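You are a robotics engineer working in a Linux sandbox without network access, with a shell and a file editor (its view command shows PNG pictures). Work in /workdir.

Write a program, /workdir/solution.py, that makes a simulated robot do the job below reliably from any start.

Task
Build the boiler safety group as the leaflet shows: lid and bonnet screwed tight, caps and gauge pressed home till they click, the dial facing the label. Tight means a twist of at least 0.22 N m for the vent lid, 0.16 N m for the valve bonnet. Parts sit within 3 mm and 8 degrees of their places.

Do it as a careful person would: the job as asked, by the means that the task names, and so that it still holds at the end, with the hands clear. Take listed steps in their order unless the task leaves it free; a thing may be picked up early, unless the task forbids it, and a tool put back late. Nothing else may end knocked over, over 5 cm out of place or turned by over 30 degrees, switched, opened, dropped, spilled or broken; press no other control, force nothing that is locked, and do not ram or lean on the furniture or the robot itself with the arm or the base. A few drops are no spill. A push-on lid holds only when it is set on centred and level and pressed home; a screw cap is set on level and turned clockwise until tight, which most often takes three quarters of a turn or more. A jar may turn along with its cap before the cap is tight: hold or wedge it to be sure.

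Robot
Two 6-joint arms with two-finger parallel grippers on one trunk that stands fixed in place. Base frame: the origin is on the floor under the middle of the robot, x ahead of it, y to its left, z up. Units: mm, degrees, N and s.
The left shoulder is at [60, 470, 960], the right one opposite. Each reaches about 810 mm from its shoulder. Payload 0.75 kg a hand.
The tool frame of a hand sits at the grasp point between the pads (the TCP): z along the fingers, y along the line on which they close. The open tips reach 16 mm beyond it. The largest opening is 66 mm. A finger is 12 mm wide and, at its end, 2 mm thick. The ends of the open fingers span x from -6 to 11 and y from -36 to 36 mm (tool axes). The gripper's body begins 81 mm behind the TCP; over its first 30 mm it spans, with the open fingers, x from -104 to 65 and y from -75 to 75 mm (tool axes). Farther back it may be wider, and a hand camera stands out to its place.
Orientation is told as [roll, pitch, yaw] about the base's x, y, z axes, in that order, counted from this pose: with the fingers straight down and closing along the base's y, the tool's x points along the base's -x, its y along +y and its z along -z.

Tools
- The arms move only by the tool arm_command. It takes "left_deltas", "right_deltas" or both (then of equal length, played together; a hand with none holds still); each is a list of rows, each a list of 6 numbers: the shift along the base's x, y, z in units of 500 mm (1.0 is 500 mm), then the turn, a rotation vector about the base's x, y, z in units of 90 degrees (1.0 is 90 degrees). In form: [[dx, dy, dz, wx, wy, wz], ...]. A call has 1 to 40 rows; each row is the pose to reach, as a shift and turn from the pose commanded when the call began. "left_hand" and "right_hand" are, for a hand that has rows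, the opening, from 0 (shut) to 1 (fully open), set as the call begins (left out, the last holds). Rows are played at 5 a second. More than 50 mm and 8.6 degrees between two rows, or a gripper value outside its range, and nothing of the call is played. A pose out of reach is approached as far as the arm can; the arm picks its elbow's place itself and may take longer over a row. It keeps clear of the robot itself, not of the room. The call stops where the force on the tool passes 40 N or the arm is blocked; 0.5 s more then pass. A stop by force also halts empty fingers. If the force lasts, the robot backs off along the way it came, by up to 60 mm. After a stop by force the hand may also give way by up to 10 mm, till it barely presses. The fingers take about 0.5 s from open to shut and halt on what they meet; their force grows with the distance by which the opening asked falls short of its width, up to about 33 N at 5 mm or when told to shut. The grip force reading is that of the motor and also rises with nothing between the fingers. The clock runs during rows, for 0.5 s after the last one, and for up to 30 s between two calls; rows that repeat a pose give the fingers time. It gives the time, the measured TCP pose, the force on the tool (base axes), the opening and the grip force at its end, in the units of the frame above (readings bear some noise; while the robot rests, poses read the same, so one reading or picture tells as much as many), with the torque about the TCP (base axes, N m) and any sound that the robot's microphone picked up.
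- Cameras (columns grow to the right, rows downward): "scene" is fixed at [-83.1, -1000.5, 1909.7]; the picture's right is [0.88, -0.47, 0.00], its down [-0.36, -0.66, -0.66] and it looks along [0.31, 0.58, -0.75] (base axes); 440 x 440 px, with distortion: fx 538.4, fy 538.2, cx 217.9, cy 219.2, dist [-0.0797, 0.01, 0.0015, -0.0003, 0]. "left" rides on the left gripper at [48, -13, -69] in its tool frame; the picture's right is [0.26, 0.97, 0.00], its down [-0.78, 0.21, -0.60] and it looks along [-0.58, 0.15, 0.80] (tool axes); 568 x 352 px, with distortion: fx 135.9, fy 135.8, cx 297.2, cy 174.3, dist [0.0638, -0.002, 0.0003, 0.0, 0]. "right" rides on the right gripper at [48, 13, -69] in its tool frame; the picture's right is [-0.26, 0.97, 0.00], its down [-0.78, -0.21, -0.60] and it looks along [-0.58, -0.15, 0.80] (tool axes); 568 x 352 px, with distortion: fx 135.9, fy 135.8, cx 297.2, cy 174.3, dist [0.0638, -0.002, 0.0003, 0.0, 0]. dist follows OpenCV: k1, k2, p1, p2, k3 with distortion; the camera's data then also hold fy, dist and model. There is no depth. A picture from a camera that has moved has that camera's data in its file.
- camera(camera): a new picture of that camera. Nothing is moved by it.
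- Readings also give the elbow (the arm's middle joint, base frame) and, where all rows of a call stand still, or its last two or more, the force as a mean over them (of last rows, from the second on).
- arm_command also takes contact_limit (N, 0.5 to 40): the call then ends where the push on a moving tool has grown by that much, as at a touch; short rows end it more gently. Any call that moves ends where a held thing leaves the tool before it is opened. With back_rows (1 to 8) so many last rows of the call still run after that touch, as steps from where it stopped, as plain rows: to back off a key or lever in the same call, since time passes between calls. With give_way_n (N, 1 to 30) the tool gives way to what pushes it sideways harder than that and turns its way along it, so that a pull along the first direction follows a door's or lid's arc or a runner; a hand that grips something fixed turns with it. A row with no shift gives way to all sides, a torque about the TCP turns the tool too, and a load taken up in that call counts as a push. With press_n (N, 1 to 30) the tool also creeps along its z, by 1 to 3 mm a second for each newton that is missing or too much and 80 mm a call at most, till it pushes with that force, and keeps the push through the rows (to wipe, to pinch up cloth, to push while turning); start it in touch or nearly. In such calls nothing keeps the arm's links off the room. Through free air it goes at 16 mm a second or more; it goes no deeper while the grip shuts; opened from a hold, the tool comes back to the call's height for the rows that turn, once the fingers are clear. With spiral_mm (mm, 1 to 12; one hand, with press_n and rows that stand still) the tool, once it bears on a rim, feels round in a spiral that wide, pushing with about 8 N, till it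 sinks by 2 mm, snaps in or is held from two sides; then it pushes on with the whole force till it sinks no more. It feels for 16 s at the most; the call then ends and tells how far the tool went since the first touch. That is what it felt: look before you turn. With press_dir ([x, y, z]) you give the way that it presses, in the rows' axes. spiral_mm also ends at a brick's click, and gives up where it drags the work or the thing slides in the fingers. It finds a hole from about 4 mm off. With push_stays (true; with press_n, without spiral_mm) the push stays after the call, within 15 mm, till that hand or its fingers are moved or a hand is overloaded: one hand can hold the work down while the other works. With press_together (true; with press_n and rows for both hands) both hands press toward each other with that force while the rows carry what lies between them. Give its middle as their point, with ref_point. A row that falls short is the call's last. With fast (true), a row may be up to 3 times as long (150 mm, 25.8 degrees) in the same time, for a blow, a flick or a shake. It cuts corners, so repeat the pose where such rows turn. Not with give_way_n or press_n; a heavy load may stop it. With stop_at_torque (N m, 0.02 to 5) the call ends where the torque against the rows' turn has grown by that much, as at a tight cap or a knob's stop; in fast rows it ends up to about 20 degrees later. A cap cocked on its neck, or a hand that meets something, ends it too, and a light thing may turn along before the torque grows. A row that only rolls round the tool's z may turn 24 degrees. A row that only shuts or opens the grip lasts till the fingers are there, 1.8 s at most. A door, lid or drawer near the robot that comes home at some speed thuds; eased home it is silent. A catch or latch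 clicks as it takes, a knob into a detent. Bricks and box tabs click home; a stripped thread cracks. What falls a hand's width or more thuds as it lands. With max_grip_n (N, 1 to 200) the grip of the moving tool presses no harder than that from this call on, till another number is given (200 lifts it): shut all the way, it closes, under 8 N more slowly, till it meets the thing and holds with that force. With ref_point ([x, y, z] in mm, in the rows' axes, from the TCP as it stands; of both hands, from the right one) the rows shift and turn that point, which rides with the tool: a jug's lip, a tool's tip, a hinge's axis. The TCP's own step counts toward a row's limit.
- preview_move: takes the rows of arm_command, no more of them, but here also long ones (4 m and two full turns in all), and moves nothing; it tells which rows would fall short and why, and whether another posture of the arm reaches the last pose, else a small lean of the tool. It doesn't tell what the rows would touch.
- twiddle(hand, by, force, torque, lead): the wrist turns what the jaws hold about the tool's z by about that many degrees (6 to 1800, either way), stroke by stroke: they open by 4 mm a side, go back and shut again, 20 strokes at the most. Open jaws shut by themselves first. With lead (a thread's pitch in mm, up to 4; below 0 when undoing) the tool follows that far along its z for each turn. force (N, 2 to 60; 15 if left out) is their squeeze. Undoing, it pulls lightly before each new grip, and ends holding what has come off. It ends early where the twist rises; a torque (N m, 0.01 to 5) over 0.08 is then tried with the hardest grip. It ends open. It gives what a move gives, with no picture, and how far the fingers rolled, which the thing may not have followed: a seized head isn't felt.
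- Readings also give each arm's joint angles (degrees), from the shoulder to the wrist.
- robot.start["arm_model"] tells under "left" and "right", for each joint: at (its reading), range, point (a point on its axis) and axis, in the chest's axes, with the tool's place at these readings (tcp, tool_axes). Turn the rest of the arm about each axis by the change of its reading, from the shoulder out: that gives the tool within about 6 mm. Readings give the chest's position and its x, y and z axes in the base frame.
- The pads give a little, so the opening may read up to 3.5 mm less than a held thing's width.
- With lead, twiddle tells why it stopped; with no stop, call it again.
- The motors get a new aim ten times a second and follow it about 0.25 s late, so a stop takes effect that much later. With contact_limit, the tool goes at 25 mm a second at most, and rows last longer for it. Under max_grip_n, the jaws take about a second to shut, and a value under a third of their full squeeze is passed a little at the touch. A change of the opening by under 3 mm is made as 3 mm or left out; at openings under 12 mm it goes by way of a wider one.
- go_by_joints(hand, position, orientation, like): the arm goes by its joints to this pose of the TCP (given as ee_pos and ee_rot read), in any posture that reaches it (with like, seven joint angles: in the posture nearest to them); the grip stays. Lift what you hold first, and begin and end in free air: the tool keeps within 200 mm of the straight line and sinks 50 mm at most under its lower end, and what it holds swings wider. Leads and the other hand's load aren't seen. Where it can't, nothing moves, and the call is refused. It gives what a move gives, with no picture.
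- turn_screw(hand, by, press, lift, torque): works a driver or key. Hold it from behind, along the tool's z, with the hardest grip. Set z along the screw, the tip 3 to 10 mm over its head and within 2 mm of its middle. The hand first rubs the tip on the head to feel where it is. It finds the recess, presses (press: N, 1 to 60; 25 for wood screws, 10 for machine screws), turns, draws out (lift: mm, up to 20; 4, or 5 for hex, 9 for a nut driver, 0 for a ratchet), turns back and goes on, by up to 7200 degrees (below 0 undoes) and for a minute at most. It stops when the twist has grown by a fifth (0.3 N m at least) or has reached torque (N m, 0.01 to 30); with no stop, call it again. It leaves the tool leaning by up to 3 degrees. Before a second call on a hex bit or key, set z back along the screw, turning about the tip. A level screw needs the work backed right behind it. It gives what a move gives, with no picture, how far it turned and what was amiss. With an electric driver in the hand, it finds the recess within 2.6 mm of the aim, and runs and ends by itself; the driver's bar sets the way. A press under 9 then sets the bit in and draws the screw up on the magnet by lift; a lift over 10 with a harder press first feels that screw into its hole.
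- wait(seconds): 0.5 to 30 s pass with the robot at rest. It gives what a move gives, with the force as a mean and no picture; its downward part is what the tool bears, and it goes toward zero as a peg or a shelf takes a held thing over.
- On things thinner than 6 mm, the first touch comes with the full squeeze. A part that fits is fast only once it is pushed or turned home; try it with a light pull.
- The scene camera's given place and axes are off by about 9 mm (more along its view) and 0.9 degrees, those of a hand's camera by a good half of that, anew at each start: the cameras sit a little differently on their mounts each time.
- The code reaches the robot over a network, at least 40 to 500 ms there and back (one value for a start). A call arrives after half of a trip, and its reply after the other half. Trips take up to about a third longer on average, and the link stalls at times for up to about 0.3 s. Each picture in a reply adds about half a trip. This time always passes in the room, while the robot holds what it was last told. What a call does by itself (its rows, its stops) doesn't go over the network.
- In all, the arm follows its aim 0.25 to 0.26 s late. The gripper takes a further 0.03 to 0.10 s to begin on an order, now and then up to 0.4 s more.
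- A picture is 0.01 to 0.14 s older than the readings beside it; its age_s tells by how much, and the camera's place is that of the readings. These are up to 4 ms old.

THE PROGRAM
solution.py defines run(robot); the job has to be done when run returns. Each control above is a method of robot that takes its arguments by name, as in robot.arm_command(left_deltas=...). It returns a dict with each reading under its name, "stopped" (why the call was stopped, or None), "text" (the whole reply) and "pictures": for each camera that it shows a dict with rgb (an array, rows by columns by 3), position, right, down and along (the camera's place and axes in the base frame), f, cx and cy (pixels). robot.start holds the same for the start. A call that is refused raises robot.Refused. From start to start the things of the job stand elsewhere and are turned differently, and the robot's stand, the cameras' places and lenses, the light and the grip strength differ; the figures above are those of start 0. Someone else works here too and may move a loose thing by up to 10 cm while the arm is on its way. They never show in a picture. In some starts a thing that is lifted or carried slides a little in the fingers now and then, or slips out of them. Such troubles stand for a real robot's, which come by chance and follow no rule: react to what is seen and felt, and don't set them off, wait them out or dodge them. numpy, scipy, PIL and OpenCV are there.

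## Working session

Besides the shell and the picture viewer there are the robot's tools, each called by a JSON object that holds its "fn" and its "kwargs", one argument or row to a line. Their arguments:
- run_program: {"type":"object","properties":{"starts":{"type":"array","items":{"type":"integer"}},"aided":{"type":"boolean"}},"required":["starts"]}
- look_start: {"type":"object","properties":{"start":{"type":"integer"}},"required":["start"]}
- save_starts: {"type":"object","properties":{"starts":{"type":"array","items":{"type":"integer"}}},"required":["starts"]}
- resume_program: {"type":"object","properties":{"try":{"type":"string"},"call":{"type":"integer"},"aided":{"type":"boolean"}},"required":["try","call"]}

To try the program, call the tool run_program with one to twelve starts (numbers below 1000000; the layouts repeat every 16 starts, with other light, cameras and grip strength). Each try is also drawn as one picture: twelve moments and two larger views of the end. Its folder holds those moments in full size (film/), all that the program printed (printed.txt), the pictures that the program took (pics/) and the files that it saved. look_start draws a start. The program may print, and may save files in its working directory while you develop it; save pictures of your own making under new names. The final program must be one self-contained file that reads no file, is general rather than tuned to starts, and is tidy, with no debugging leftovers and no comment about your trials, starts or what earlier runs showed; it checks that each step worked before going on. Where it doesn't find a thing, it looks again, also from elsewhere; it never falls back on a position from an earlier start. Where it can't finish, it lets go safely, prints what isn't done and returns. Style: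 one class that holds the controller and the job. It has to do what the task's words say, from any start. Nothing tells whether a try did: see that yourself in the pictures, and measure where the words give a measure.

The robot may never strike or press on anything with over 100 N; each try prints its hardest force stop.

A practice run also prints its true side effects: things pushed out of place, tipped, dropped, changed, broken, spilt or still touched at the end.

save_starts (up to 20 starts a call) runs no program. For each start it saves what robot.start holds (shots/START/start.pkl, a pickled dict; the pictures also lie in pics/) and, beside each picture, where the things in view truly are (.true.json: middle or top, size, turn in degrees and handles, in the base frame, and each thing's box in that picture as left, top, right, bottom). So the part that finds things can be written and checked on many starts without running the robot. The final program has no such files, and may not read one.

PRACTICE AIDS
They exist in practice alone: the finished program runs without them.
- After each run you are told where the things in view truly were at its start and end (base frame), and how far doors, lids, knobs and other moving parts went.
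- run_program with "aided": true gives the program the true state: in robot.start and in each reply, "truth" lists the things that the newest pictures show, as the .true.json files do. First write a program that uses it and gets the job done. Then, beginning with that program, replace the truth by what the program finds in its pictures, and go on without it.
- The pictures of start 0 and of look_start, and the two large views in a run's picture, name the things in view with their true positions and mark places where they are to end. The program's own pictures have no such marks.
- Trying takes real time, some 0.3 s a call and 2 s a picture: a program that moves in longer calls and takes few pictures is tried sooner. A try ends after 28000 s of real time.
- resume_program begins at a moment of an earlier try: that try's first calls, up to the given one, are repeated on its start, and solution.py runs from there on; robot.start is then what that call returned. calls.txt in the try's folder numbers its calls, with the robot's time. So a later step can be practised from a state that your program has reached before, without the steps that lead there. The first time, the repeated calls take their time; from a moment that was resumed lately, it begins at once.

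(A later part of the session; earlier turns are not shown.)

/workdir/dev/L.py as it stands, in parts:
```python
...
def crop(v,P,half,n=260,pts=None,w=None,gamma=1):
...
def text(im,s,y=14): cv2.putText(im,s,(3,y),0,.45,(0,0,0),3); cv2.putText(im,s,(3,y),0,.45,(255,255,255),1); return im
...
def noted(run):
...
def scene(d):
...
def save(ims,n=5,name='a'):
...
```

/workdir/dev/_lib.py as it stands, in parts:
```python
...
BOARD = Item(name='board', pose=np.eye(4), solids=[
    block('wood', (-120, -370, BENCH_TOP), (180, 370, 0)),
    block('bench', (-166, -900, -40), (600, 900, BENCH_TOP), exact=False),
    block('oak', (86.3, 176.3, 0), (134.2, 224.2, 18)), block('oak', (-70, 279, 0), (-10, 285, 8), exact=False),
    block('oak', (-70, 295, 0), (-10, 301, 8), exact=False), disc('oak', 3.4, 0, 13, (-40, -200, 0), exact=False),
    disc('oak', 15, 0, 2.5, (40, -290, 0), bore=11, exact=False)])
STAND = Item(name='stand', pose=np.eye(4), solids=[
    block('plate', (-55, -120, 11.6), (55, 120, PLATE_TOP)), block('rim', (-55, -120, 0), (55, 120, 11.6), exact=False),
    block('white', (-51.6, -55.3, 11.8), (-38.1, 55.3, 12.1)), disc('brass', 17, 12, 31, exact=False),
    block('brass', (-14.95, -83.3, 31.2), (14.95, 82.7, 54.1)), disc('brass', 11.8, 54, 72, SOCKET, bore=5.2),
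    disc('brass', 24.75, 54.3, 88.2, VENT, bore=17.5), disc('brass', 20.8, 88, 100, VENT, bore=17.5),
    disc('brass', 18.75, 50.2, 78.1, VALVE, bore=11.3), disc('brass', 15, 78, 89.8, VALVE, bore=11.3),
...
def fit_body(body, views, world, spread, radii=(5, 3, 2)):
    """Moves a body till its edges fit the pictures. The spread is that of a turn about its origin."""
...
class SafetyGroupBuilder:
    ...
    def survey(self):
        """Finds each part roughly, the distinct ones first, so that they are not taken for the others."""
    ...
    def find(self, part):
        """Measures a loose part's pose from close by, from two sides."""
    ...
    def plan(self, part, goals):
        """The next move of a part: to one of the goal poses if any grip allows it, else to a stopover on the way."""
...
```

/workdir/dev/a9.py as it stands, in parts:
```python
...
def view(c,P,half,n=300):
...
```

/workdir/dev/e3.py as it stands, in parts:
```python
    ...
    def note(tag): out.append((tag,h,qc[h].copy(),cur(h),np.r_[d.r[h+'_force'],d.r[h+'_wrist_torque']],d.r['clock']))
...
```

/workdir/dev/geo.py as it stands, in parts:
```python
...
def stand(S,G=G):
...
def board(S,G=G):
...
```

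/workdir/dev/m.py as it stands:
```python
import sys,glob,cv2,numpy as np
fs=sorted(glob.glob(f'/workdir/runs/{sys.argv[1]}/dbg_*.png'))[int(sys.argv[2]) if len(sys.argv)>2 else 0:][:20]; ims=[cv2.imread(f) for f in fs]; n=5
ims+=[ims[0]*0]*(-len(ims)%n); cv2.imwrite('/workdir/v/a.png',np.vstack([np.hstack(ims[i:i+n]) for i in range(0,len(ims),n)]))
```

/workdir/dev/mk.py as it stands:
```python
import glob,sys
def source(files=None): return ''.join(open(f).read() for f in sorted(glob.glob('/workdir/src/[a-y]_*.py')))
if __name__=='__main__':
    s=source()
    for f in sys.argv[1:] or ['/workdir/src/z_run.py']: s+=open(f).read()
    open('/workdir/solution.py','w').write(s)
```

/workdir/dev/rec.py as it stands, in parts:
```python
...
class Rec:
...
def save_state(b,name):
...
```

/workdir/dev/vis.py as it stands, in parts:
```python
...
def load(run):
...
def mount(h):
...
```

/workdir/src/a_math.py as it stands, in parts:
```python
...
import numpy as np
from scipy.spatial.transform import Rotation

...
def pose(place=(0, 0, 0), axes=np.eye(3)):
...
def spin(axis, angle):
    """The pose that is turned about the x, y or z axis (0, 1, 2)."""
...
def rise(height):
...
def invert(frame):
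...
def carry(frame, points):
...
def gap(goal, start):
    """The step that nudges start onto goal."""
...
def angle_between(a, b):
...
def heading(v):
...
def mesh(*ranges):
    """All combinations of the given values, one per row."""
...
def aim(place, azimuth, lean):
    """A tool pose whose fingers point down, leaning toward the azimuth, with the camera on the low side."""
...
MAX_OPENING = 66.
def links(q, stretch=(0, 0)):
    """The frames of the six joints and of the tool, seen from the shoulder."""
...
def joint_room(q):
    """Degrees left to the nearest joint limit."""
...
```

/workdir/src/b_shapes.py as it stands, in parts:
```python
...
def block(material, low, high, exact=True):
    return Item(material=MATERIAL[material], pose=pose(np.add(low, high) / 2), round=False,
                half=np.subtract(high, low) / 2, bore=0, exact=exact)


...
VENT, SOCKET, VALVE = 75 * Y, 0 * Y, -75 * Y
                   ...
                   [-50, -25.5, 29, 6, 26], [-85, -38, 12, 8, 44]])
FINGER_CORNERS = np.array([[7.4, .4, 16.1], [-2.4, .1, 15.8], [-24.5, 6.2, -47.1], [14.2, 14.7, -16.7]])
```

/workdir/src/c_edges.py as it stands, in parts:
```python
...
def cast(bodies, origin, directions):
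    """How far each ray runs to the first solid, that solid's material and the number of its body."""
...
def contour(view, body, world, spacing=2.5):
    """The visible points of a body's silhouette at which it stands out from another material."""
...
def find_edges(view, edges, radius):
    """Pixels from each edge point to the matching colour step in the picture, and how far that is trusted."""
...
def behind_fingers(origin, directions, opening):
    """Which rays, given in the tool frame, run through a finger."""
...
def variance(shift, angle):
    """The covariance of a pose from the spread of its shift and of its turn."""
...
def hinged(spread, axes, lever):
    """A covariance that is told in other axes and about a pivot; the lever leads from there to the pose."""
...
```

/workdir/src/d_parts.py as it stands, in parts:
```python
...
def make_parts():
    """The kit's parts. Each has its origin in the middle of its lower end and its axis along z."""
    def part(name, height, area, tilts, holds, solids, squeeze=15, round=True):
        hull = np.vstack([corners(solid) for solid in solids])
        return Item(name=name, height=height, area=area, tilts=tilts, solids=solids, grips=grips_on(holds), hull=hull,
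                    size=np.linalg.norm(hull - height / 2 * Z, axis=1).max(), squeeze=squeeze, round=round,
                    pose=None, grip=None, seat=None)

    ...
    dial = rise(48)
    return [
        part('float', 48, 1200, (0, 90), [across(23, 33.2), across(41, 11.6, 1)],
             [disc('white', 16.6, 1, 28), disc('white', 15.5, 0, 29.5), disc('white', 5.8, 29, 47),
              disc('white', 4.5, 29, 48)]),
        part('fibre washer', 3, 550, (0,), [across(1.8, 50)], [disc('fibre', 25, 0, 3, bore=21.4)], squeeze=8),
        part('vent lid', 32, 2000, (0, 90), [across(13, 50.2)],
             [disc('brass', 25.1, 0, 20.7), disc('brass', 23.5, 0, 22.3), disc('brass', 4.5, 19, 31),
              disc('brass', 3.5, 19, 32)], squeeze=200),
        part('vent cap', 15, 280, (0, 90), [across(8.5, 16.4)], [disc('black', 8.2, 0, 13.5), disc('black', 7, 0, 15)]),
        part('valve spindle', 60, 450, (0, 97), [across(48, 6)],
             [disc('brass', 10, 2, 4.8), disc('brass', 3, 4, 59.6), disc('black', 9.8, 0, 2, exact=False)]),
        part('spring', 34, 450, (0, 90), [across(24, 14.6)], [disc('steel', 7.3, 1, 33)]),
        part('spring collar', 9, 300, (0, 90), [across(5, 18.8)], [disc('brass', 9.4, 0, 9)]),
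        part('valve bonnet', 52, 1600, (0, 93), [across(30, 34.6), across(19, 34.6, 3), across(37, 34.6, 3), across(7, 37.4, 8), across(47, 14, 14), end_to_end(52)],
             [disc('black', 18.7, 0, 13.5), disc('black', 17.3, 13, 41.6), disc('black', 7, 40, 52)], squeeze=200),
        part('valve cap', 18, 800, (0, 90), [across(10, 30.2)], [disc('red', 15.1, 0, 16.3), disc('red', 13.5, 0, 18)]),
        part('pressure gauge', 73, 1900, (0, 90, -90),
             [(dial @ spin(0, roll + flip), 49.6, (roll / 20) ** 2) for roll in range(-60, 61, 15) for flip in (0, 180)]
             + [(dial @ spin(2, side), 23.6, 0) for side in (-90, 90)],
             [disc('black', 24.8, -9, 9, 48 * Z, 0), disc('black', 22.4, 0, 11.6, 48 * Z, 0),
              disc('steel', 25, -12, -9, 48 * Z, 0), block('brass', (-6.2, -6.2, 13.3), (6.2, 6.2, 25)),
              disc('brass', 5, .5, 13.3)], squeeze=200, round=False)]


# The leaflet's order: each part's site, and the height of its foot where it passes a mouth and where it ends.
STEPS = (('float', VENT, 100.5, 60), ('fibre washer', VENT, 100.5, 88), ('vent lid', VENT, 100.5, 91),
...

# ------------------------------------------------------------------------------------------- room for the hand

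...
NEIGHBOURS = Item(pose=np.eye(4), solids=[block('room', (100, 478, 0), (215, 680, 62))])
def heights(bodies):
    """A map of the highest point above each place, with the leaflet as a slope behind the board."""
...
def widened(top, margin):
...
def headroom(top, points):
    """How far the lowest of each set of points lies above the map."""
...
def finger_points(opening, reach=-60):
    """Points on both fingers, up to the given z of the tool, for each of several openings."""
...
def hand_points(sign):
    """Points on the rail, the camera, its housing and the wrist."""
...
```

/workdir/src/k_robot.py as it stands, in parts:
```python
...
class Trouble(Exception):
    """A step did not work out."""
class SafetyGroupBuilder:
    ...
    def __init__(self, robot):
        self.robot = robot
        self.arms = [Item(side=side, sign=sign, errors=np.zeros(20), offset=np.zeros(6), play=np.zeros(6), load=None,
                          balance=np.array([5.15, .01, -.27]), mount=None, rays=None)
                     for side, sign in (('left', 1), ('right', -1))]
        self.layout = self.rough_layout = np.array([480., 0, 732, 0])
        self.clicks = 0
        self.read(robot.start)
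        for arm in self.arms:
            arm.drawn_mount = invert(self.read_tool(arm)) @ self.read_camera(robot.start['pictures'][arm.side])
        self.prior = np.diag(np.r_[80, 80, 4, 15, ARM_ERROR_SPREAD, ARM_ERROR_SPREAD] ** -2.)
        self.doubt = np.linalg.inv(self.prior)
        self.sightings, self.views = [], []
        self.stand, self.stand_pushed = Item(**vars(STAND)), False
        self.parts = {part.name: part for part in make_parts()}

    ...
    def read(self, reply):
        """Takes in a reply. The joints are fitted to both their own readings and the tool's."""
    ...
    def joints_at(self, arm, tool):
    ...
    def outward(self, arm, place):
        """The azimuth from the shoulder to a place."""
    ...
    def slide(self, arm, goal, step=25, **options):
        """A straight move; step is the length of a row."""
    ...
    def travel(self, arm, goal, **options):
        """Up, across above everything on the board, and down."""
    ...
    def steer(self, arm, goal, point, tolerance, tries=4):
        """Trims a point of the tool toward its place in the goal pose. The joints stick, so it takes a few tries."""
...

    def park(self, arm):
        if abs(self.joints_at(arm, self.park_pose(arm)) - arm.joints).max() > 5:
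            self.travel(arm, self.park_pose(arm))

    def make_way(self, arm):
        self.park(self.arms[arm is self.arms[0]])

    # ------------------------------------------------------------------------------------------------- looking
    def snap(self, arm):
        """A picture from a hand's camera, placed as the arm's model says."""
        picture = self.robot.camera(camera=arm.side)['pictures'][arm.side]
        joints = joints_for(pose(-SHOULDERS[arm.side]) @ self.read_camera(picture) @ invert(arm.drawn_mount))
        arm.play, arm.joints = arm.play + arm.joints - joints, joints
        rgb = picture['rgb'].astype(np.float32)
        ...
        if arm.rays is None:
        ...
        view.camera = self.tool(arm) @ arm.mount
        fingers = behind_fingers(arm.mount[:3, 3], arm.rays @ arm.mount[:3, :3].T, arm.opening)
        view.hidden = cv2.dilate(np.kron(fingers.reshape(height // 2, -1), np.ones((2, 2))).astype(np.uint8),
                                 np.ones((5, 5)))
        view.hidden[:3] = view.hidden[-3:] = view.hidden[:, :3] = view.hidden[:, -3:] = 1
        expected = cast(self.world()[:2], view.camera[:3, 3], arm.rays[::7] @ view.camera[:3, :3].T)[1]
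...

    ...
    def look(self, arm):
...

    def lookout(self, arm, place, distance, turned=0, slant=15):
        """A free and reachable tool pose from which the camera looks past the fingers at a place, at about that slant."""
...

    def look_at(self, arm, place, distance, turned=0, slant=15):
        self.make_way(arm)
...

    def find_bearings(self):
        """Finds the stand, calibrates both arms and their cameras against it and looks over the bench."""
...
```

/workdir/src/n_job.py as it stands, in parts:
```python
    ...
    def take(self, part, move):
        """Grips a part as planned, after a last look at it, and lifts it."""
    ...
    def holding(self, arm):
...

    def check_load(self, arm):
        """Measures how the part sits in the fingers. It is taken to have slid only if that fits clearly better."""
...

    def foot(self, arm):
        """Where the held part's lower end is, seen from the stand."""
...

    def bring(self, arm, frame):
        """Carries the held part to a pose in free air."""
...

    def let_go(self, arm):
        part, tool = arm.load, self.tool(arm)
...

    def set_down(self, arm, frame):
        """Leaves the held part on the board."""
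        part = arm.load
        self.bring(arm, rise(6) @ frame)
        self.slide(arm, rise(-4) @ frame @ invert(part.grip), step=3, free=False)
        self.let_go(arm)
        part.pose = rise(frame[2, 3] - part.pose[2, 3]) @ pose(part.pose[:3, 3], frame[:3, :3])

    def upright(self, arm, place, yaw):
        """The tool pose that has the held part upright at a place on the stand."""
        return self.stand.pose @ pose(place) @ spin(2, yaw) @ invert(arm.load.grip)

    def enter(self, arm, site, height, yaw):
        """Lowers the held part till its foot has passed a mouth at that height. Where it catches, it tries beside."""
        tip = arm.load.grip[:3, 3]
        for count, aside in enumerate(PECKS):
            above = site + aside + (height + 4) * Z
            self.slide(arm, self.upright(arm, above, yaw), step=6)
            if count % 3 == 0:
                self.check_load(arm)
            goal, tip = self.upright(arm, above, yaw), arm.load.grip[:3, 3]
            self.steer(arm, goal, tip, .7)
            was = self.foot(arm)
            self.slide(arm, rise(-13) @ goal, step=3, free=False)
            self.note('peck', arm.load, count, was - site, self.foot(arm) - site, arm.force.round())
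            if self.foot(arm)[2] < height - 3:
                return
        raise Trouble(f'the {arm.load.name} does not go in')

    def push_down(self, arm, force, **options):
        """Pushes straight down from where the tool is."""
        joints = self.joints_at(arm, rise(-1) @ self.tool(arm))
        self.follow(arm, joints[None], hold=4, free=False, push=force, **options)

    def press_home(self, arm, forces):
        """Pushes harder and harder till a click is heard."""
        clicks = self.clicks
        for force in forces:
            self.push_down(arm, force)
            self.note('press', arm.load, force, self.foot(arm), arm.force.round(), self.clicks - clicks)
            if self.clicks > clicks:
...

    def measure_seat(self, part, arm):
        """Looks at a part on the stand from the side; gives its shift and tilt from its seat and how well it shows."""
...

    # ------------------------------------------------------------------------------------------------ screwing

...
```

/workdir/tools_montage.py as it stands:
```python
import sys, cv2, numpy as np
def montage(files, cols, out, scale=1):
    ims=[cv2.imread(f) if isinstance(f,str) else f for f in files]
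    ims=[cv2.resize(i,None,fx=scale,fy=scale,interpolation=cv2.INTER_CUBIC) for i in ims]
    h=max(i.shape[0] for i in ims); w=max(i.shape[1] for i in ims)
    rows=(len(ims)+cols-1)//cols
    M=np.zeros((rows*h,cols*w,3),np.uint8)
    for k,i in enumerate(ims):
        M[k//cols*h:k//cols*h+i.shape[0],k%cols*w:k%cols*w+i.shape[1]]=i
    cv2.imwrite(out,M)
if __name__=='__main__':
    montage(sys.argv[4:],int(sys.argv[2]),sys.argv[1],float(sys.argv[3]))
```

```bash
cd /workdir/src; cat > /workdir/dev/ed.py <<'E'
import os
os.chdir('/workdir/src')
def sub(f,a,b):
    s=open(f).read(); assert a in s,(f,a); open(f,'w').write(s.replace(a,b))
def between(f,a,z,b):
    s=open(f).read(); i=s.index(a); j=s.index(z,i) if z else len(s); open(f,'w').write(s[:i]+b+s[j:])
E
cd /workdir/dev; python - <<'E'
from ed import *
sub('b_shapes.py','''FINGER_CORNERS =''','''HAND_BODY = [block('finger', (-27, -78, -112), (35, 78, -79)), block('finger', (35, -30, -100), (70, 30, -62)),
             block('finger', (-114, -32, -147), (0, 32, -88)), block('finger', (-42, -36, -300), (42, 36, -110))]
FINGER_CORNERS =''')
between('k_robot.py',"        fingers = behind_fingers(","        view.hidden[:3] =",'''        covered = behind_fingers(arm.mount[:3, 3], arm.rays @ arm.mount[:3, :3].T, arm.opening)
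        other = self.other(arm)
        seen_from = invert(self.tool(other)) @ view.camera
        if np.linalg.norm(seen_from[:3, 3]) < 400:
            rays = arm.rays @ seen_from[:3, :3].T
            covered |= behind_fingers(seen_from[:3, 3], rays, other.opening)
            covered |= np.isfinite(cast([Item(pose=np.eye(4), solids=HAND_BODY)], seen_from[:3, 3], rays)[0])
        view.hidden = cv2.dilate(np.kron(covered.reshape(height // 2, -1), np.ones((2, 2))).astype(np.uint8),
                                 np.ones((5, 5)))
''')
sub('k_robot.py','''    def make_way(self, arm):
        self.park(self.arms[arm is self.arms[0]])
''','''    def other(self, arm):
        return self.arms[arm is self.arms[0]]

    def make_way(self, arm):
        self.park(self.other(arm))
''')
between('k_robot.py','    def lookout(','    def look_at(','''    def lookouts(self, arm, place, distances, azimuths):
        """Tool poses from which the camera looks past the fingers at a place, and how awkward each of them is."""
        azimuth, lean, ahead, distance = mesh(azimuths, range(-20, 71, 5), range(-5, 30, 5), distances).T
        tools = aim(place, self.outward(arm, place) + azimuth, lean)
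        sight = (tools @ spin(1, -ahead))[:, :3, 2]
        tools[:, :3, 3] += place - distance[:, None] * sight - carry(tools, arm.drawn_mount[:3, 3])
        points = carry(tools, np.vstack([finger_points(MAX_OPENING)[::3], hand_points(arm.sign)]))
        blocked = headroom(widened(heights(self.world() + [NEIGHBOURS]), 24), points) < 25
        joints = self.joints_at(arm, tools)
        cost = .7 * abs(ahead - 10) + .4 * (distance - distances[0]) + 1e3 * blocked + 500 * (joint_room(joints) < 4)
        return Item(tool=tools, joints=joints, azimuth=azimuth, sight=sight, slant=lean + ahead, cost=cost)

    def lookout(self, arm, place, distance, turned=0, slant=15):
        """The best tool pose to see a place from about that distance, side and slant."""
        found = self.lookouts(arm, place, distance + np.array([0, 40, 80]), turned + np.arange(-40, 41, 20))
        return found.tool[np.argmin(found.cost + abs(found.slant - slant) + .3 * abs(found.azimuth - turned))]

    def arm_points(self, arm, joints):
        """Points on the hand, and points along the forearm."""
        tool = self.tool(arm, joints)
        frames = links(joints)
        elbow, wrist = ((tool @ invert(frames[-1]) @ frames[k])[..., None, :3, 3] for k in (2, 4))
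        hand = carry(tool, np.vstack([finger_points(MAX_OPENING)[::7], hand_points(arm.sign)[::2]]))
        return hand, elbow + np.linspace(0, 1, 7)[:, None] * (wrist - elbow)

    def watch(self, arm, place):
        """Sets the other hand where its camera sees a place on the stand from the side of the working hand."""
        other, tool = self.other(arm), self.tool(arm)
        found = self.lookouts(other, place, [170, 200, 230, 270], np.arange(-60, 61, 10))
        skew = abs(angle_between(found.sight * [1, 1, 0], np.cross(Z, tool[:3, 1])) - 80)
        cost = found.cost + .6 * abs(found.slant - 58) + .5 * skew
        hand, forearm = (points.reshape(-1, 3) for points in
                         self.arm_points(arm, self.joints_at(arm, rise(np.array([-70, -35, 0, 30])) @ tool)))
        for k in np.argsort(cost)[:(cost < 300).sum()]:
            own_hand, own_forearm = self.arm_points(other, found.joints[k])
            if min(cdist(own_hand, hand).min() - 45, cdist(own_hand, forearm).min() - 80,
                   cdist(own_forearm, hand).min() - 80, cdist(own_forearm, forearm).min() - 120) > 0:
                self.travel(other, found.tool[k], opening=MAX_OPENING)
                self.watcher = other
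                return

''')
sub('k_robot.py','''    def park(self, arm):
''','''    def park(self, arm):
        self.watcher = None
''')
sub('k_robot.py',"        self.clicks = 0\n","        self.clicks, self.watcher = 0, None\n")
sub('a_math.py','from scipy.spatial.transform','from scipy.spatial.distance import cdist\nfrom scipy.spatial.transform')
between('n_job.py','    def check_load(','    def foot(','''    def both_views(self, arm):
        return [self.look(eye) for eye in (arm, self.watcher) if eye]

    def check_load(self, arm):
        """Measures how the part sits in the fingers. It is taken to have slid only if that fits clearly better."""
        if not self.holding(arm):
            raise Trouble(f'the {arm.load.name} slipped out of the fingers')
        views, part = self.both_views(arm), arm.load
        tool, world, fits = self.tool(arm), self.world(), []
        start = part.pose
        for shift, angle, radii in ((1, 2, (3, 2, 2)), (5, 12, (12, 8, 6, 4, 3, 2, 2))):
            part.pose = start
            spread = hinged(variance([shift, .5, shift], [.7, angle, .7]), tool[:3, :3], start[:3, 3] - tool[:3, 3])
            fits.append(fit_body(part, views, world, spread, radii))
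        fit = fits[int(fits[1].support > fits[0].support + .1)]
        part.pose, part.grip = fit.pose, invert(tool) @ fit.pose
        self.note('load', part, *[(gap(invert(tool) @ f.pose, invert(tool) @ start)[[0, 1, 2, 4]], round(f.support, 2), f.count) for f in fits], views=views)

''')
between('n_job.py','    def bring(','    def let_go(','')
between('n_job.py','    def set_down(','    def push_down(','''    def set_down(self, arm, frame):
        """Leaves the held part on the board."""
        part = arm.load
        self.travel(arm, rise(25) @ frame @ invert(part.grip))
        self.check_load(arm)
        self.slide(arm, rise(7) @ frame @ invert(part.grip), step=8)
        self.slide(arm, rise(-4) @ frame @ invert(part.grip), step=3, free=False)
        self.let_go(arm)
        part.pose = pose(np.r_[part.pose[:2, 3], frame[2, 3]], frame[:3, :3])

    def upright(self, arm, place, yaw):
        """The tool pose that has the held part upright at a place on the stand."""
        return self.stand.pose @ pose(place) @ spin(2, yaw) @ invert(arm.load.grip)

    def lower(self, arm, site, yaw, start, end, enough):
        """Lowers the held part in short moves. Returns whether its foot got below the height that is enough."""
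        for height in np.linspace(start, end, int(np.ceil((start - end) / 12)) + 1)[1:]:
            self.slide(arm, self.upright(arm, site + height * Z, yaw), step=3, free=False)
            self.note('lower', arm.load, height, self.foot(arm) - site, arm.force.round())
            if self.foot(arm)[2] > max(height + 5, enough):
                return False
        return self.foot(arm)[2] < enough

    def insert(self, arm, step, end):
        """Carries the held part to its site and lowers it into place. Where it catches, it is measured and tried again."""
        yaw, height = heading((invert(self.stand.pose) @ end)[:3, 0]), end[2, 3]
        self.travel(arm, self.upright(arm, step.site + (step.mouth + 25) * Z, yaw))
        self.watch(arm, carry(self.stand.pose, step.site + (step.mouth + 10) * Z))
        self.check_load(arm)
        for aside in PECKS:
            above = step.site + (step.mouth + 4) * Z
            self.slide(arm, self.upright(arm, above + 3 * Z, yaw), step=6)
            self.check_load(arm)
            self.steer(arm, self.upright(arm, above + aside, yaw), arm.load.grip[:3, 3], .7)
            self.note('aimed', arm.load, self.foot(arm) - step.site)
            if self.lower(arm, step.site + aside, yaw, above[2], min(height - 2, step.mouth - 8), min(height + 3, step.mouth - 3)):
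                return
        raise Trouble(f'the {arm.load.name} does not go in')

''')
between('n_job.py','    def measure_seat(','    # ------------------------------------------------------------------------------------------------ screwing','''    def measure_seat(self, step, views):
        """Fits a part on the stand to the pictures; gives its shift and tilt from its seat and how well it shows."""
        part, seat, fits = step.part, self.stand.pose @ pose(step.site + step.home * Z), []
        for height in np.arange(step.home, step.mouth + 2, 4)[:4] - step.home:
            part.pose = rise(height) @ seat
            fits.append(fit_body(part, views, self.world(), variance([.7, .7, 3], [2.5, 2.5, 5]), (4, 3, 2, 2)))
        fit = max(fits, key=lambda fit: fit.support)
        part.pose = fit.pose
        self.note('seat', part, *[(gap(f.pose, seat)[2].round(1), round(f.support, 2), f.count) for f in fits], gap(fit.pose, seat), views=views)
        return gap(fit.pose, seat), fit.support

''')
between('d_parts.py',"# The leaflet's order",'# ------------------------------------------------------------------------------------------- room','''# The leaflet's order: each part's site, and the height of its foot at the mouth, when set on and when home.
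STEPS = (('float', VENT, 100.5, 60, 60), ('fibre washer', VENT, 100.5, 88, 88), ('vent lid', VENT, 100.5, 95, 91),
         ('vent cap', VENT, 123, 117, 114), ('valve spindle', VALVE, 90, 66, 66), ('spring', VALVE, 126, 72, 72),
         ('spring collar', VALVE, 126, 106, 106), ('valve bonnet', VALVE, 126, 84, 78), ('valve cap', VALVE, 130, 124, 120),
         ('pressure gauge', SOCKET, 72, 64, 60))
PECKS = np.array([[0, 0, 0], [0, 0, 0], [1, 0, 0], [-1, 0, 0], [0, 1, 0], [0, -1, 0], [0, 0, 0], [1.2, 1.2, 0],
                  [-1.2, -1.2, 0], [1.2, -1.2, 0], [-1.2, 1.2, 0]])


''')
sub('d_parts.py','solids, squeeze=15, round=True','solids, squeeze=200, round=True')
sub('d_parts.py',', squeeze=200),','),'); sub('d_parts.py',', squeeze=200, round=False',', round=False')
E
cat > y1.py <<'E'

def steps(b): return [Item(part=b.parts[n],site=s,mouth=m,rest=r,home=h) for n,s,m,r,h in STEPS]
def deliver(b,step):
    part=step.part; zs=step.rest+np.array([0,4,8,12,16]); zs=zs[(zs<step.mouth-10)|(zs==step.rest)]; yaws=np.arange(0,360 if part.round else 1,10.)
    g=mesh(zs,yaws); goals=b.stand.pose@pose(step.site+g[:,:1]*Z)@spin(2,g[:,1])
    while 1:
        b.find(part); m=b.plan(part,goals); b.take(part,m)
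        if m.final: break
        b.set_down(m.arm,m.end)
    return m
def run(robot):
    r=Rec(robot); b=SafetyGroupBuilder(r); b.find_bearings(); b.survey(); save_state(b,'s1'); b.views=[]
    for k in (4,5,6):
        step=steps(b)[k]; m=deliver(b,step); b.insert(m.arm,step,m.end); b.let_go(m.arm); b.measure_seat(step,b.both_views(m.arm)); step.part.seat=pose(step.site+step.home*Z)
    step=steps(b)[7]; m=deliver(b,step); b.m=m; save_state(b,'s7')
E
python mk.py rec.py dbg.py y1.py
```

```text
(no output)
```

{"fn": "run_program", "kwargs": {
  "starts": [16,19,27],
  "aided": true
}}

```text
start 16: the program crashed; ended at 223 s after 119 calls; force stops 0; side effects: none; picture: runs/030_start16/film.png
truly, at the start (base frame, mm): float middle [370.0, 66.0, 756.0], turned -63.0 degrees; fibre washer middle [433.0, 260.0, 741.0], turned -90.0 degrees; valve spindle middle [487.0, -189.0, 762.0], turned 68.0 degrees; spring middle [509.0, -363.0, 749.0], turned -57.0 degrees; spring collar middle [449.0, -236.0, 736.0], turned -134.0 degrees; vent lid middle [577.0, 312.0, 748.0], turned -179.0 degrees; vent cap middle [489.0, 331.0, 739.0], turned 165.0 degrees; valve bonnet middle [621.0, -197.0, 750.0], turned 157.0 degrees; valve cap middle [361.0, -185.0, 741.0], turned -112.0 degrees; pressure gauge middle [638.0, -96.0, 744.0], turned 93.0 degrees; safety group stand middle [473.0, -30.0, 782.0], turned -90.0 degrees; safety group kit board middle [503.0, -30.0, 735.0], turned -90.0 degrees
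truly, at the end (base frame, mm): float middle [370.0, 66.0, 756.0], turned -63.0 degrees; fibre washer middle [433.0, 260.0, 741.0], turned -90.0 degrees; valve spindle middle [473.0, -105.0, 828.0], turned 12.0 degrees; spring middle [473.0, -103.0, 821.0], turned -16.0 degrees; spring collar middle [433.0, -304.0, 736.0], turned -129.0 degrees; vent lid middle [577.0, 312.0, 748.0], turned -179.0 degrees; vent cap middle [489.0, 331.0, 739.0], turned 165.0 degrees; valve bonnet middle [614.0, -212.0, 750.0], turned -118.0 degrees; valve cap middle [361.0, -185.0, 741.0], turned -112.0 degrees; pressure gauge middle [638.0, -96.0, 744.0], turned 93.0 degrees; safety group stand middle [473.0, -30.0, 782.0], turned -90.0 degrees; safety group kit board middle [503.0, -30.0, 735.0], turned -90.0 degrees; blue thermometer middle [598.0, 474.0, 743.0], turned -90.0 degrees; red thermometer middle [598.0, 546.0, 743.0], turned -90.0 degrees; air vent middle [660.0, 474.0, 762.0], turned -90.0 degrees; square parts block middle [629.0, 510.0, 733.0], turned -90.0 degrees
STATE s1 call 40 t 69.5
Traceback (most recent call last):
  File "solution.py", line 1546, in run
    step=steps(b)[k]; m=deliver(b,step); b.insert(m.arm,step,m.end); b.let_go(m.arm); b.measure_seat(step,b.both_views(m.arm)); step.part.seat=pose(step.site+step.home*Z)
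                        ~~~~~~~^^^^^^^^
  File "solution.py", line 1539, in deliver
    b.find(part); m=b.plan(part,goals); b.take(part,m)
                                        ~~~~~~^^^^^^^^
  File "solution.py", line 1314, in take
    raise Trouble(f'the {part.name} is no longer where it was')
<run_path>.Trouble: the spring collar is no longer where it was

start 19: the program ran to its end; ended at 356 s after 171 calls; force stops 0; side effects: group bonnet is still touched; picture: runs/030_start19/film.png
truly, at the start (base frame, mm): float middle [498.0, 466.0, 744.0], turned -93.0 degrees; fibre washer middle [383.0, 360.0, 741.0], turned -90.0 degrees; valve spindle middle [344.0, -176.0, 762.0], turned -107.0 degrees; spring middle [348.0, -13.0, 749.0], turned -90.0 degrees; spring collar middle [313.0, -115.0, 736.0], turned 55.0 degrees; vent lid middle [578.0, 158.0, 748.0], turned 161.0 degrees; vent cap middle [494.0, 268.0, 739.0], turned 46.0 degrees; valve bonnet middle [558.0, 54.0, 750.0], turned 93.0 degrees; valve cap middle [444.0, -173.0, 741.0], turned -72.0 degrees; pressure gauge middle [565.0, 411.0, 744.0], turned 113.0 degrees; safety group stand middle [423.0, 70.0, 782.0], turned -90.0 degrees; safety group kit board middle [453.0, 70.0, 735.0], turned -90.0 degrees; leaflet middle [730.0, 132.0, 853.0], turned -89.0 degrees
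truly, at the end (base frame, mm): float middle [498.0, 466.0, 744.0], turned -93.0 degrees; valve spindle middle [422.0, -5.0, 828.0], turned 39.0 degrees; spring middle [423.0, -4.0, 821.0], turned -119.0 degrees; spring collar middle [422.0, -5.0, 842.0], turned -94.0 degrees; vent lid middle [578.0, 158.0, 748.0], turned 161.0 degrees; vent cap middle [494.0, 268.0, 739.0], turned 46.0 degrees; valve bonnet middle [558.0, 55.0, 777.0], turned 163.0 degrees; valve cap middle [444.0, -173.0, 741.0], turned -72.0 degrees; pressure gauge middle [565.0, 411.0, 744.0], turned 113.0 degrees; safety group kit board middle [453.0, 70.0, 735.0], turned -90.0 degrees; safety group stand middle [422.0, 70.0, 782.0], turned -90.0 degrees; leaflet middle [730.0, 132.0, 853.0], turned -89.0 degrees
STATE s1 call 40 t 75.0
STATE s7 call 171 t 355.5

start 27: the program ran to its end; ended at 304 s after 155 calls; force stops 0; side effects: group bonnet is still touched; picture: runs/030_start27/film.png
truly, at the start (base frame, mm): float middle [473.0, 259.0, 756.0], turned 105.0 degrees; fibre washer middle [533.0, 310.0, 741.0], turned -90.0 degrees; valve spindle middle [458.0, -281.0, 762.0], turned 94.0 degrees; spring middle [644.0, -341.0, 749.0], turned 52.0 degrees; spring collar middle [488.0, -79.0, 736.0], turned 59.0 degrees; vent lid middle [691.0, 344.0, 748.0], turned -55.0 degrees; vent cap middle [619.0, 303.0, 739.0], turned 126.0 degrees; valve bonnet middle [705.0, -204.0, 750.0], turned -11.0 degrees; valve cap middle [434.0, -153.0, 729.0], turned -60.0 degrees; pressure gauge middle [719.0, 210.0, 768.0], turned 59.0 degrees; safety group stand middle [573.0, 20.0, 782.0], turned -90.0 degrees; safety group kit board middle [603.0, 20.0, 735.0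], turned -90.0 degrees
truly, at the end (base frame, mm): float middle [473.0, 259.0, 756.0], turned 105.0 degrees; fibre washer middle [533.0, 310.0, 741.0], turned -90.0 degrees; valve spindle middle [573.0, -55.0, 828.0], turned -105.0 degrees; spring middle [572.0, -55.0, 821.0], turned 115.0 degrees; spring collar middle [573.0, -54.0, 842.0], turned 9.0 degrees; vent lid middle [691.0, 344.0, 748.0], turned -55.0 degrees; vent cap middle [619.0, 303.0, 739.0], turned 126.0 degrees; valve bonnet middle [526.0, -280.0, 778.0], turned -147.0 degrees; valve cap middle [434.0, -153.0, 729.0], turned -60.0 degrees; pressure gauge middle [719.0, 210.0, 768.0], turned 59.0 degrees; safety group stand middle [573.0, 20.0, 782.0], turned -90.0 degrees; safety group kit board middle [603.0, 20.0, 735.0], turned -90.0 degrees
STATE s1 call 40 t 65.2
STATE s7 call 155 t 303.6
```

```bash
cd /workdir/runs; grep -v -e ' find ' -e ' take ' -e ' shut ' 030_start19/notes.txt | cut -c1-200 | sed 's/ |T.*err/ |err/' ; echo; grep -e bonnet 030_start27/notes.txt | cut -c1-170;  grep -e 'lower' -e aimed -e ' seat ' 030_start27/notes.txt | sed 's/ |T.*err/ |err/'| cut -c1-150; cd ../dev; python m.py 030_start19 4
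```

```text
56 131 load spindle ([0.3 -0.0 -1.9 0.6] 0.85 87) ([0.4 0.0 -2.3 0.7] 0.85 88)  |err [-0.5 -1.0 1.5] foot 113.0 tilt 1/1
59 135 load spindle ([0.0 0.0 -0.5 -0.6] 0.88 65) ([-0.0 0.1 -0.7 -1.2] 0.9 65)  |err [-0.2 -0.1 2.6] foot 96.0 tilt 1/0
61 139 aimed spindle [-0.4 -0.1 94.2]  |err [-0.4 -0.1 3.0] foot 91.0 tilt 1/0
62 141 lower spindle 84 [2.3 3.5 91.2] [-1.0 -1.0 10.0]  |err [0.2 0.5 1.9] foot 88.0 tilt 5/1
65 143 load spindle ([1.3 0.1 -1.4 1.4] 0.71 58) ([3.6 -0.2 -0.5 7.0] 0.92 51)  |err [-1.6 -2.2 0.3] foot 92.0 tilt 6/7
69 150 aimed spindle [-1.1 -1.3 94.1]  |err [-1.8 -2.0 1.3] foot 91.0 tilt 6/7
70 152 lower spindle 84 [2.6 1.9 90.8] [4.0 3.0 2.0]  |err [0.5 -0.1 1.5] foot 89.0 tilt 1/1
73 154 load spindle ([1.2 0.1 -1.0 1.2] 0.91 76) ([1.2 0.1 -1.2 1.3] 0.91 77)  |err [-0.6 -1.5 1.9] foot 95.0 tilt 2/1
77 161 aimed spindle [0.1 -1.8 92.0]  |err [-0.9 -0.8 2.7] foot 89.0 tilt 2/1
78 163 lower spindle 84 [2.6 3.8 91.0] [-2.0 0.0 8.0]  |err [0.5 0.8 1.8] foot 88.0 tilt 6/1
81 164 load spindle ([2.9 0.2 -1.7 3.3] 0.9 83) ([3.0 0.2 -1.9 3.9] 0.9 85)  |err [-1.4 -1.9 1.8] foot 95.0 tilt 6/3
83 169 aimed spindle [-0.5 -0.3 95.0]  |err [-1.4 -2.2 1.6] foot 92.0 tilt 6/3
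84 171 lower spindle 84 [2.1 2.5 90.3] [3.0 2.0 2.0]  |err [-0.9 -0.5 2.1] foot 88.0 tilt 5/1
87 172 load spindle ([1.3 0.0 -0.7 2.3] 0.92 84) ([1.4 -0.0 -1.1 3.9] 0.93 83)  |err [-2.2 -1.7 0.9] foot 93.0 tilt 5/2
91 179 aimed spindle [-1.1 0.8 91.8]  |err [-2.0 -1.1 2.4] foot 88.0 tilt 5/2
92 181 lower spindle 84 [0.4 0.5 88.5] [2.0 3.0 -1.0]  |err [-1.6 -0.5 2.3] foot 85.0 tilt 4/0
93 184 lower spindle 74 [0.5 -0.0 75.8] [-0.0 1.0 2.0]  |err [-0.5 -1.0 2.6] foot 73.0 tilt 4/0
94 186 lower spindle 64 [0.9 0.6 68.7] [-2.0 -3.0 7.0]  |err [-1.1 -0.4 2.5] foot 66.0 tilt 4/0
98 190 seat spindle (1.1 0.87 71) (1.2 0.87 71) (1.3 0.87 72) (12 0.55 101) [-0.0 0.1 1.2 0.2 -0.0 0.0]  |err [-0.1 -0.9 1.0] foot 66.0 tilt 0/0
113 227 load spring ([-0.8 -0.1 -1.8 0.1] 0.57 84) ([-0.6 -0.0 -2.2 1.3] 0.59 84)  |err [0.7 -0.0 1.3] foot 152.0 tilt 1/1
116 230 load spring ([0.3 0.1 -1.3 1.0] 0.51 75) ([-0.2 0.1 -2.0 -0.6] 0.57 73)  |err [0.4 0.3 2.8] foot 131.0 tilt 1/1
120 237 aimed spring [1.5 0.7 131.6]  |err [-0.3 -0.2 2.6] foot 129.0 tilt 1/1
121 240 lower spring 118.8 [0.2 0.0 117.8] [5.0 5.0 -1.0]  |err [-0.7 0.1 2.8] foot 115.0 tilt 0/0
122 242 lower spring 107.6 [-0.4 0.7 105.9] [-0.0 -1.0 2.0]  |err [-0.3 0.7 2.9] foot 103.0 tilt 1/0
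123 244 lower spring 96.4 [-0.7 0.2 94.8] [1.0 1.0 2.0]  |err [-0.6 0.3 2.8] foot 92.0 tilt 1/0
124 246 lower spring 85.2 [-0.6 0.0 84.6] [0.0 0.0 1.0]  |err [-0.5 0.1 2.6] foot 82.0 tilt 1/0
125 248 lower spring 74 [0.7 0.6 74.3] [0.0 1.0 8.0]  |err [-0.3 -0.4 2.3] foot 72.0 tilt 0/0
129 257 seat spring (0.4 0.44 87) (0.8 0.44 88) (12.5 0.37 123) (13.6 0.36 130) [0.4 -0.2 0.4 -1.2 0.2 0.0]  |err [0.4 0.2 0.4] foot 72.0 tilt 0/1
145 297 load collar ([-0.2 -0.1 -0.5 0.2] 0.95 46) ([0.0 -0.0 -0.8 2.4] 0.95 46)  |err [1.1 0.7 0.4] foot 148.0 tilt 0/0
148 300 load collar ([0.2 -0.1 -0.4 0.6] 0.86 34) ([0.5 -0.0 -0.9 4.1] 0.88 35)  |err [1.6 0.3 1.0] foot 132.0 tilt 0/1
149 303 aimed collar [-0.5 -0.5 131.1]  |err [0.6 0.6 1.6] foot 130.0 tilt 1/1
150 305 lower collar 121.3 [1.4 0.8 122.2] [5.0 6.0 -1.0]  |err [0.4 0.8 1.7] foot 121.0 tilt 1/0
151 307 lower collar 112.7 [0.1 0.4 112.5] [0.0 1.0 2.0]  |err [1.1 0.4 1.0] foot 111.0 tilt 1/0
152 309 lower collar 104 [1.3 1.9 107.6] [-1.0 -2.0 6.0]  |err [1.2 0.8 1.1] foot 106.0 tilt 0/1
156 314 seat collar (0.7 0.87 62) (0.7 0.87 62) (0.8 0.87 63) (0.8 0.87 62) [0.2 0.4 0.7 -1.0 0.7 0.0]  |err [1.3 0.5 1.2] foot 106.0 tilt 0/1

132 240 find bonnet (0.76 0.79 0.4)  |T [129.0 -239.0 18.0] err [-0.2 1.1 1.4] foot -10.0 tilt 93/93
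134 260 take bonnet right w 34.6 cost 52 lean 42 False score 0.82 [0.4 -0.2 -0.3]  |T [129.0 -239.0 18.0] err [0.3 1.1 1.1] foot -10.0 tilt 93/93
137 267 shut bonnet [0.6 -0.0 2.3] [0.2 0.4 -0.1] 33.8  |T [127.0 -238.0 18.0] err [2.3 0.1 1.1] foot -10.0 tilt 93/93
140 272 load bonnet ([1.3 -0.0 -1.3 0.8] 0.53 83) ([1.8 0.2 -2.3 0.3] 0.52 83)  |T [-50.0 -296.0 44.0] err [-3.2 2.0 0.6] foot 15.0 tilt 93/94
148 287 find bonnet (0.72 0.72 0.3)  |T [-48.0 -300.0 18.0] err [-3.8 2.4 1.6] foot -10.0 tilt 93/92
150 295 take bonnet right w 34.6 cost 11 lean 32 True score 0.78 [-0.4 -0.3 -0.4]  |T [-48.0 -300.0 18.0] err [-4.1 2.2 0.9] foot -10.0 tilt 93/93
154 302 shut bonnet [0.8 0.2 1.4] [0.5 0.2 -0.0] 33.5  |T [-47.0 -300.0 18.0] err [-5.1 2.2 0.9] foot -10.0 tilt 93/93
61 123 aimed spindle [0.3 0.6 93.4]  |err [0.3 -0.4 2.1] foot 91.0 tilt 1/0
62 125 lower spindle 84 [1.4 -0.0 82.7] [-3.0 -3.0 0.0]  |err [0.4 -0.0 2.5] foot 80.0 tilt 3/0
63 127 lower spindle 74 [0.8 -0.4 73.0] [0.0 -0.0 2.0]  |err [0.8 -0.4 1.8] foot 70.0 tilt 2/1
64 129 lower spindle 64 [1.8 1.5 68.2] [-3.0 -3.0 4.0]  |err [0.8 0.5 2.0] foot 66.0 tilt 2/1
68 132 seat spindle (1 0.86 79) (1.1 0.87 79) (1.2 0.87 79) (12 0.63 108) [0.0 0.1 1.1 -0.1 -0.1 0.0]  |err [0.0 0.1 0.8] foot 66.0 tilt 0/0
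89 170 aimed spring [0.5 -0.1 129.5]  |err [0.5 -0.2 1.5] foot 128.0 tilt 1/0
90 171 lower spring 119.6 [-0.3 0.2 119.6] [1.0 1.0 2.0]  |err [0.7 0.1 1.6] foot 118.0 tilt 1/0
91 173 lower spring 109.2 [0.1 0.4 108.9] [0.0 1.0 2.0]  |err [1.1 0.4 0.9] foot 108.0 tilt 1/0
92 175 lower spring 98.8 [-0.5 0.1 98.7] [1.0 -0.0 2.0]  |err [0.5 0.1 0.7] foot 97.0 tilt 1/0
93 177 lower spring 88.4 [-0.2 0.2 88.5] [-0.0 1.0 2.0]  |err [0.8 0.2 1.5] foot 87.0 tilt 1/0
94 179 lower spring 78 [-0.3 0.3 78.2] [0.0 0.0 2.0]  |err [0.7 0.3 1.2] foot 77.0 tilt 1/0
98 182 seat spring (-1.3 0.47 74) (3.4 0.39 88) (11.5 0.38 125) (12.2 0.37 129) [-0.3 0.1 -1.3 -0.1 -1.0 -0.0]  |err [0.4 0.1 -1.3] foot 72.0 tilt 0/1
120 220 aimed collar [0.1 0.1 130.1]  |err [1.1 0.1 1.6] foot 129.0 tilt 0/0
121 222 lower collar 121.3 [-1.2 0.6 120.0] [1.0 2.0 1.0]  |err [0.8 -0.4 1.5] foot 119.0 tilt 0/0
122 224 lower collar 112.7 [-1.1 -0.3 112.2] [-1.0 -1.0 1.0]  |err [0.9 -0.3 1.7] foot 111.0 tilt 0/0
123 225 lower collar 104 [0.8 0.5 107.4] [1.0 1.0 6.0]  |err [0.7 0.5 1.9] foot 106.0 tilt 1/1
127 229 seat collar (1 0.88 74) (1 0.88 74) (1.1 0.88 74) (1.1 0.85 79) [-0.1 0.5 1.0 0.8 1.0 0.0]  |err [-0.0 -0.6 1.5] foot 106.0 tilt 0/1
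```

View /workdir/v/a.png

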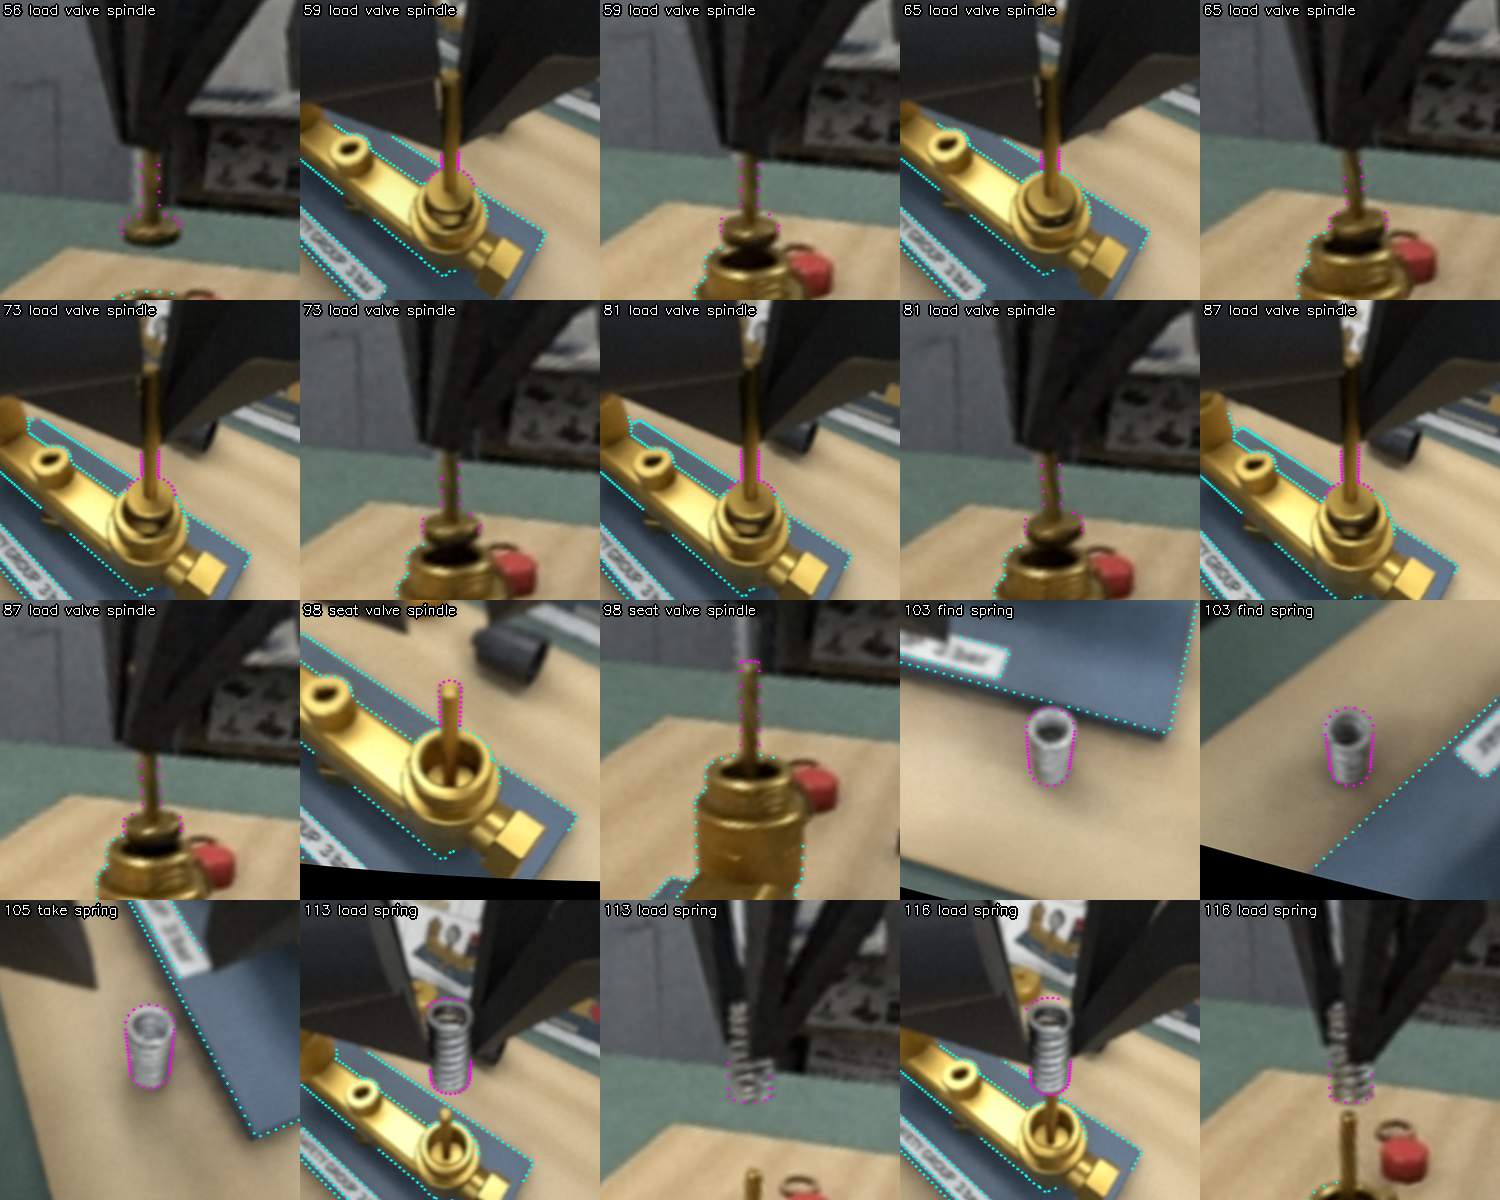

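```bash
cd /workdir/dev; cat > g6.py <<'E'
from L import *
ims=[]; H={n:h for n,s,m,r,h in STEPS}
for run in ('030_start19','030_start27'):
    for d in noted(run):
        if d.tag!='seat' or d.name=='spring': continue
        p,w=scene(d); p.pose=pose(VALVE+H[d.name]*Z)
        for v in d.views:
            E=[contour(v,x,w,1.5) for x in (p,w[1])]; out=[]
            for x in [p]+[Item(pose=np.eye(4),solids=[s]) for s in STAND.solids if s.exact]+[BOARD]:
                e=contour(v,x,w,1.5); o,t=find_edges(v,e,2); o=o/e.gain; up=e.normal[:,2]>.4; dn=e.normal[:,2]<-.4; f=lambda m:'%.1f'%np.median(o[m&(t>.5)]) if (m&(t>.5)).sum()>3 else '-'
                out.append(f(up)+'/'+f(~up&~dn)+'/'+f(dn))
            print(run[-2:],d.name[-6:],v.side,' '.join(out))
            ims.append(text(crop(v,VALVE+100*Z,42,375,np.vstack([e.point for e in E]),gamma=.7),f'{run} {d.n}'))
save(ims,4)
print('part plate label body socket ventcup ventneck valvecup valveneck board')
E
python g6.py
```

```text
19 pindle right 0.4/-0.2/- -0.3/0.1/- 0.9/0.0/- -0.6/0.1/- 0.4/-0.3/- -0.5/-0.3/-0.7 -0.7/-0.7/- -/-0.1/- 0.1/-0.4/- 0.2/-0.1/-
19 pindle left -2.0/-0.2/- -0.2/-/- -/-/- -0.5/-0.0/- -0.2/-0.1/- -/-/- 0.3/-0.1/- -0.3/-0.2/- -2.1/-0.2/- 0.2/-0.5/-
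19 collar right 0.4/-0.0/- -0.4/0.1/- 0.9/0.2/- -/-0.4/- -/-0.2/- -/-0.6/-0.7 -/-/- -/0.1/- -/0.4/- 0.3/-0.2/-
19 collar left 0.3/-0.1/0.0 -0.1/-/- -/-/- -0.5/0.2/- 0.3/0.3/- -/-/- -/-/- -/-0.3/- -0.1/-/- 0.2/-1.1/-
27 pindle right 0.6/-0.1/- -0.2/0.1/- 0.9/-0.0/- -1.4/0.1/- 0.4/-0.4/- 0.5/-0.1/-0.5 -1.1/-0.1/- -/-0.3/- 0.4/0.5/- 0.2/-0.1/-0.8
27 pindle left -2.1/-0.2/- -0.2/-/- -/-/- -/-0.2/0.1 -0.4/-0.1/- -/0.0/- 0.2/-0.2/- -/-0.2/- -0.4/-/- 0.2/-0.4/-
27 collar right 0.8/0.2/-0.8 -0.3/0.2/- 0.8/-0.0/- -2.0/0.1/- 0.3/-0.5/- 0.7/-0.1/-0.5 -1.3/-0.1/- -/-0.2/- 0.9/0.4/- 0.2/-0.1/-0.7
27 collar left 0.2/-0.0/-0.6 -0.1/-/- -/-/- -0.4/-0.3/- 0.1/-/- -/-/- -/-/- -/-0.1/- 0.1/-0.2/- 0.1/-0.2/-
part plate label body socket ventcup ventneck valvecup valveneck board
```

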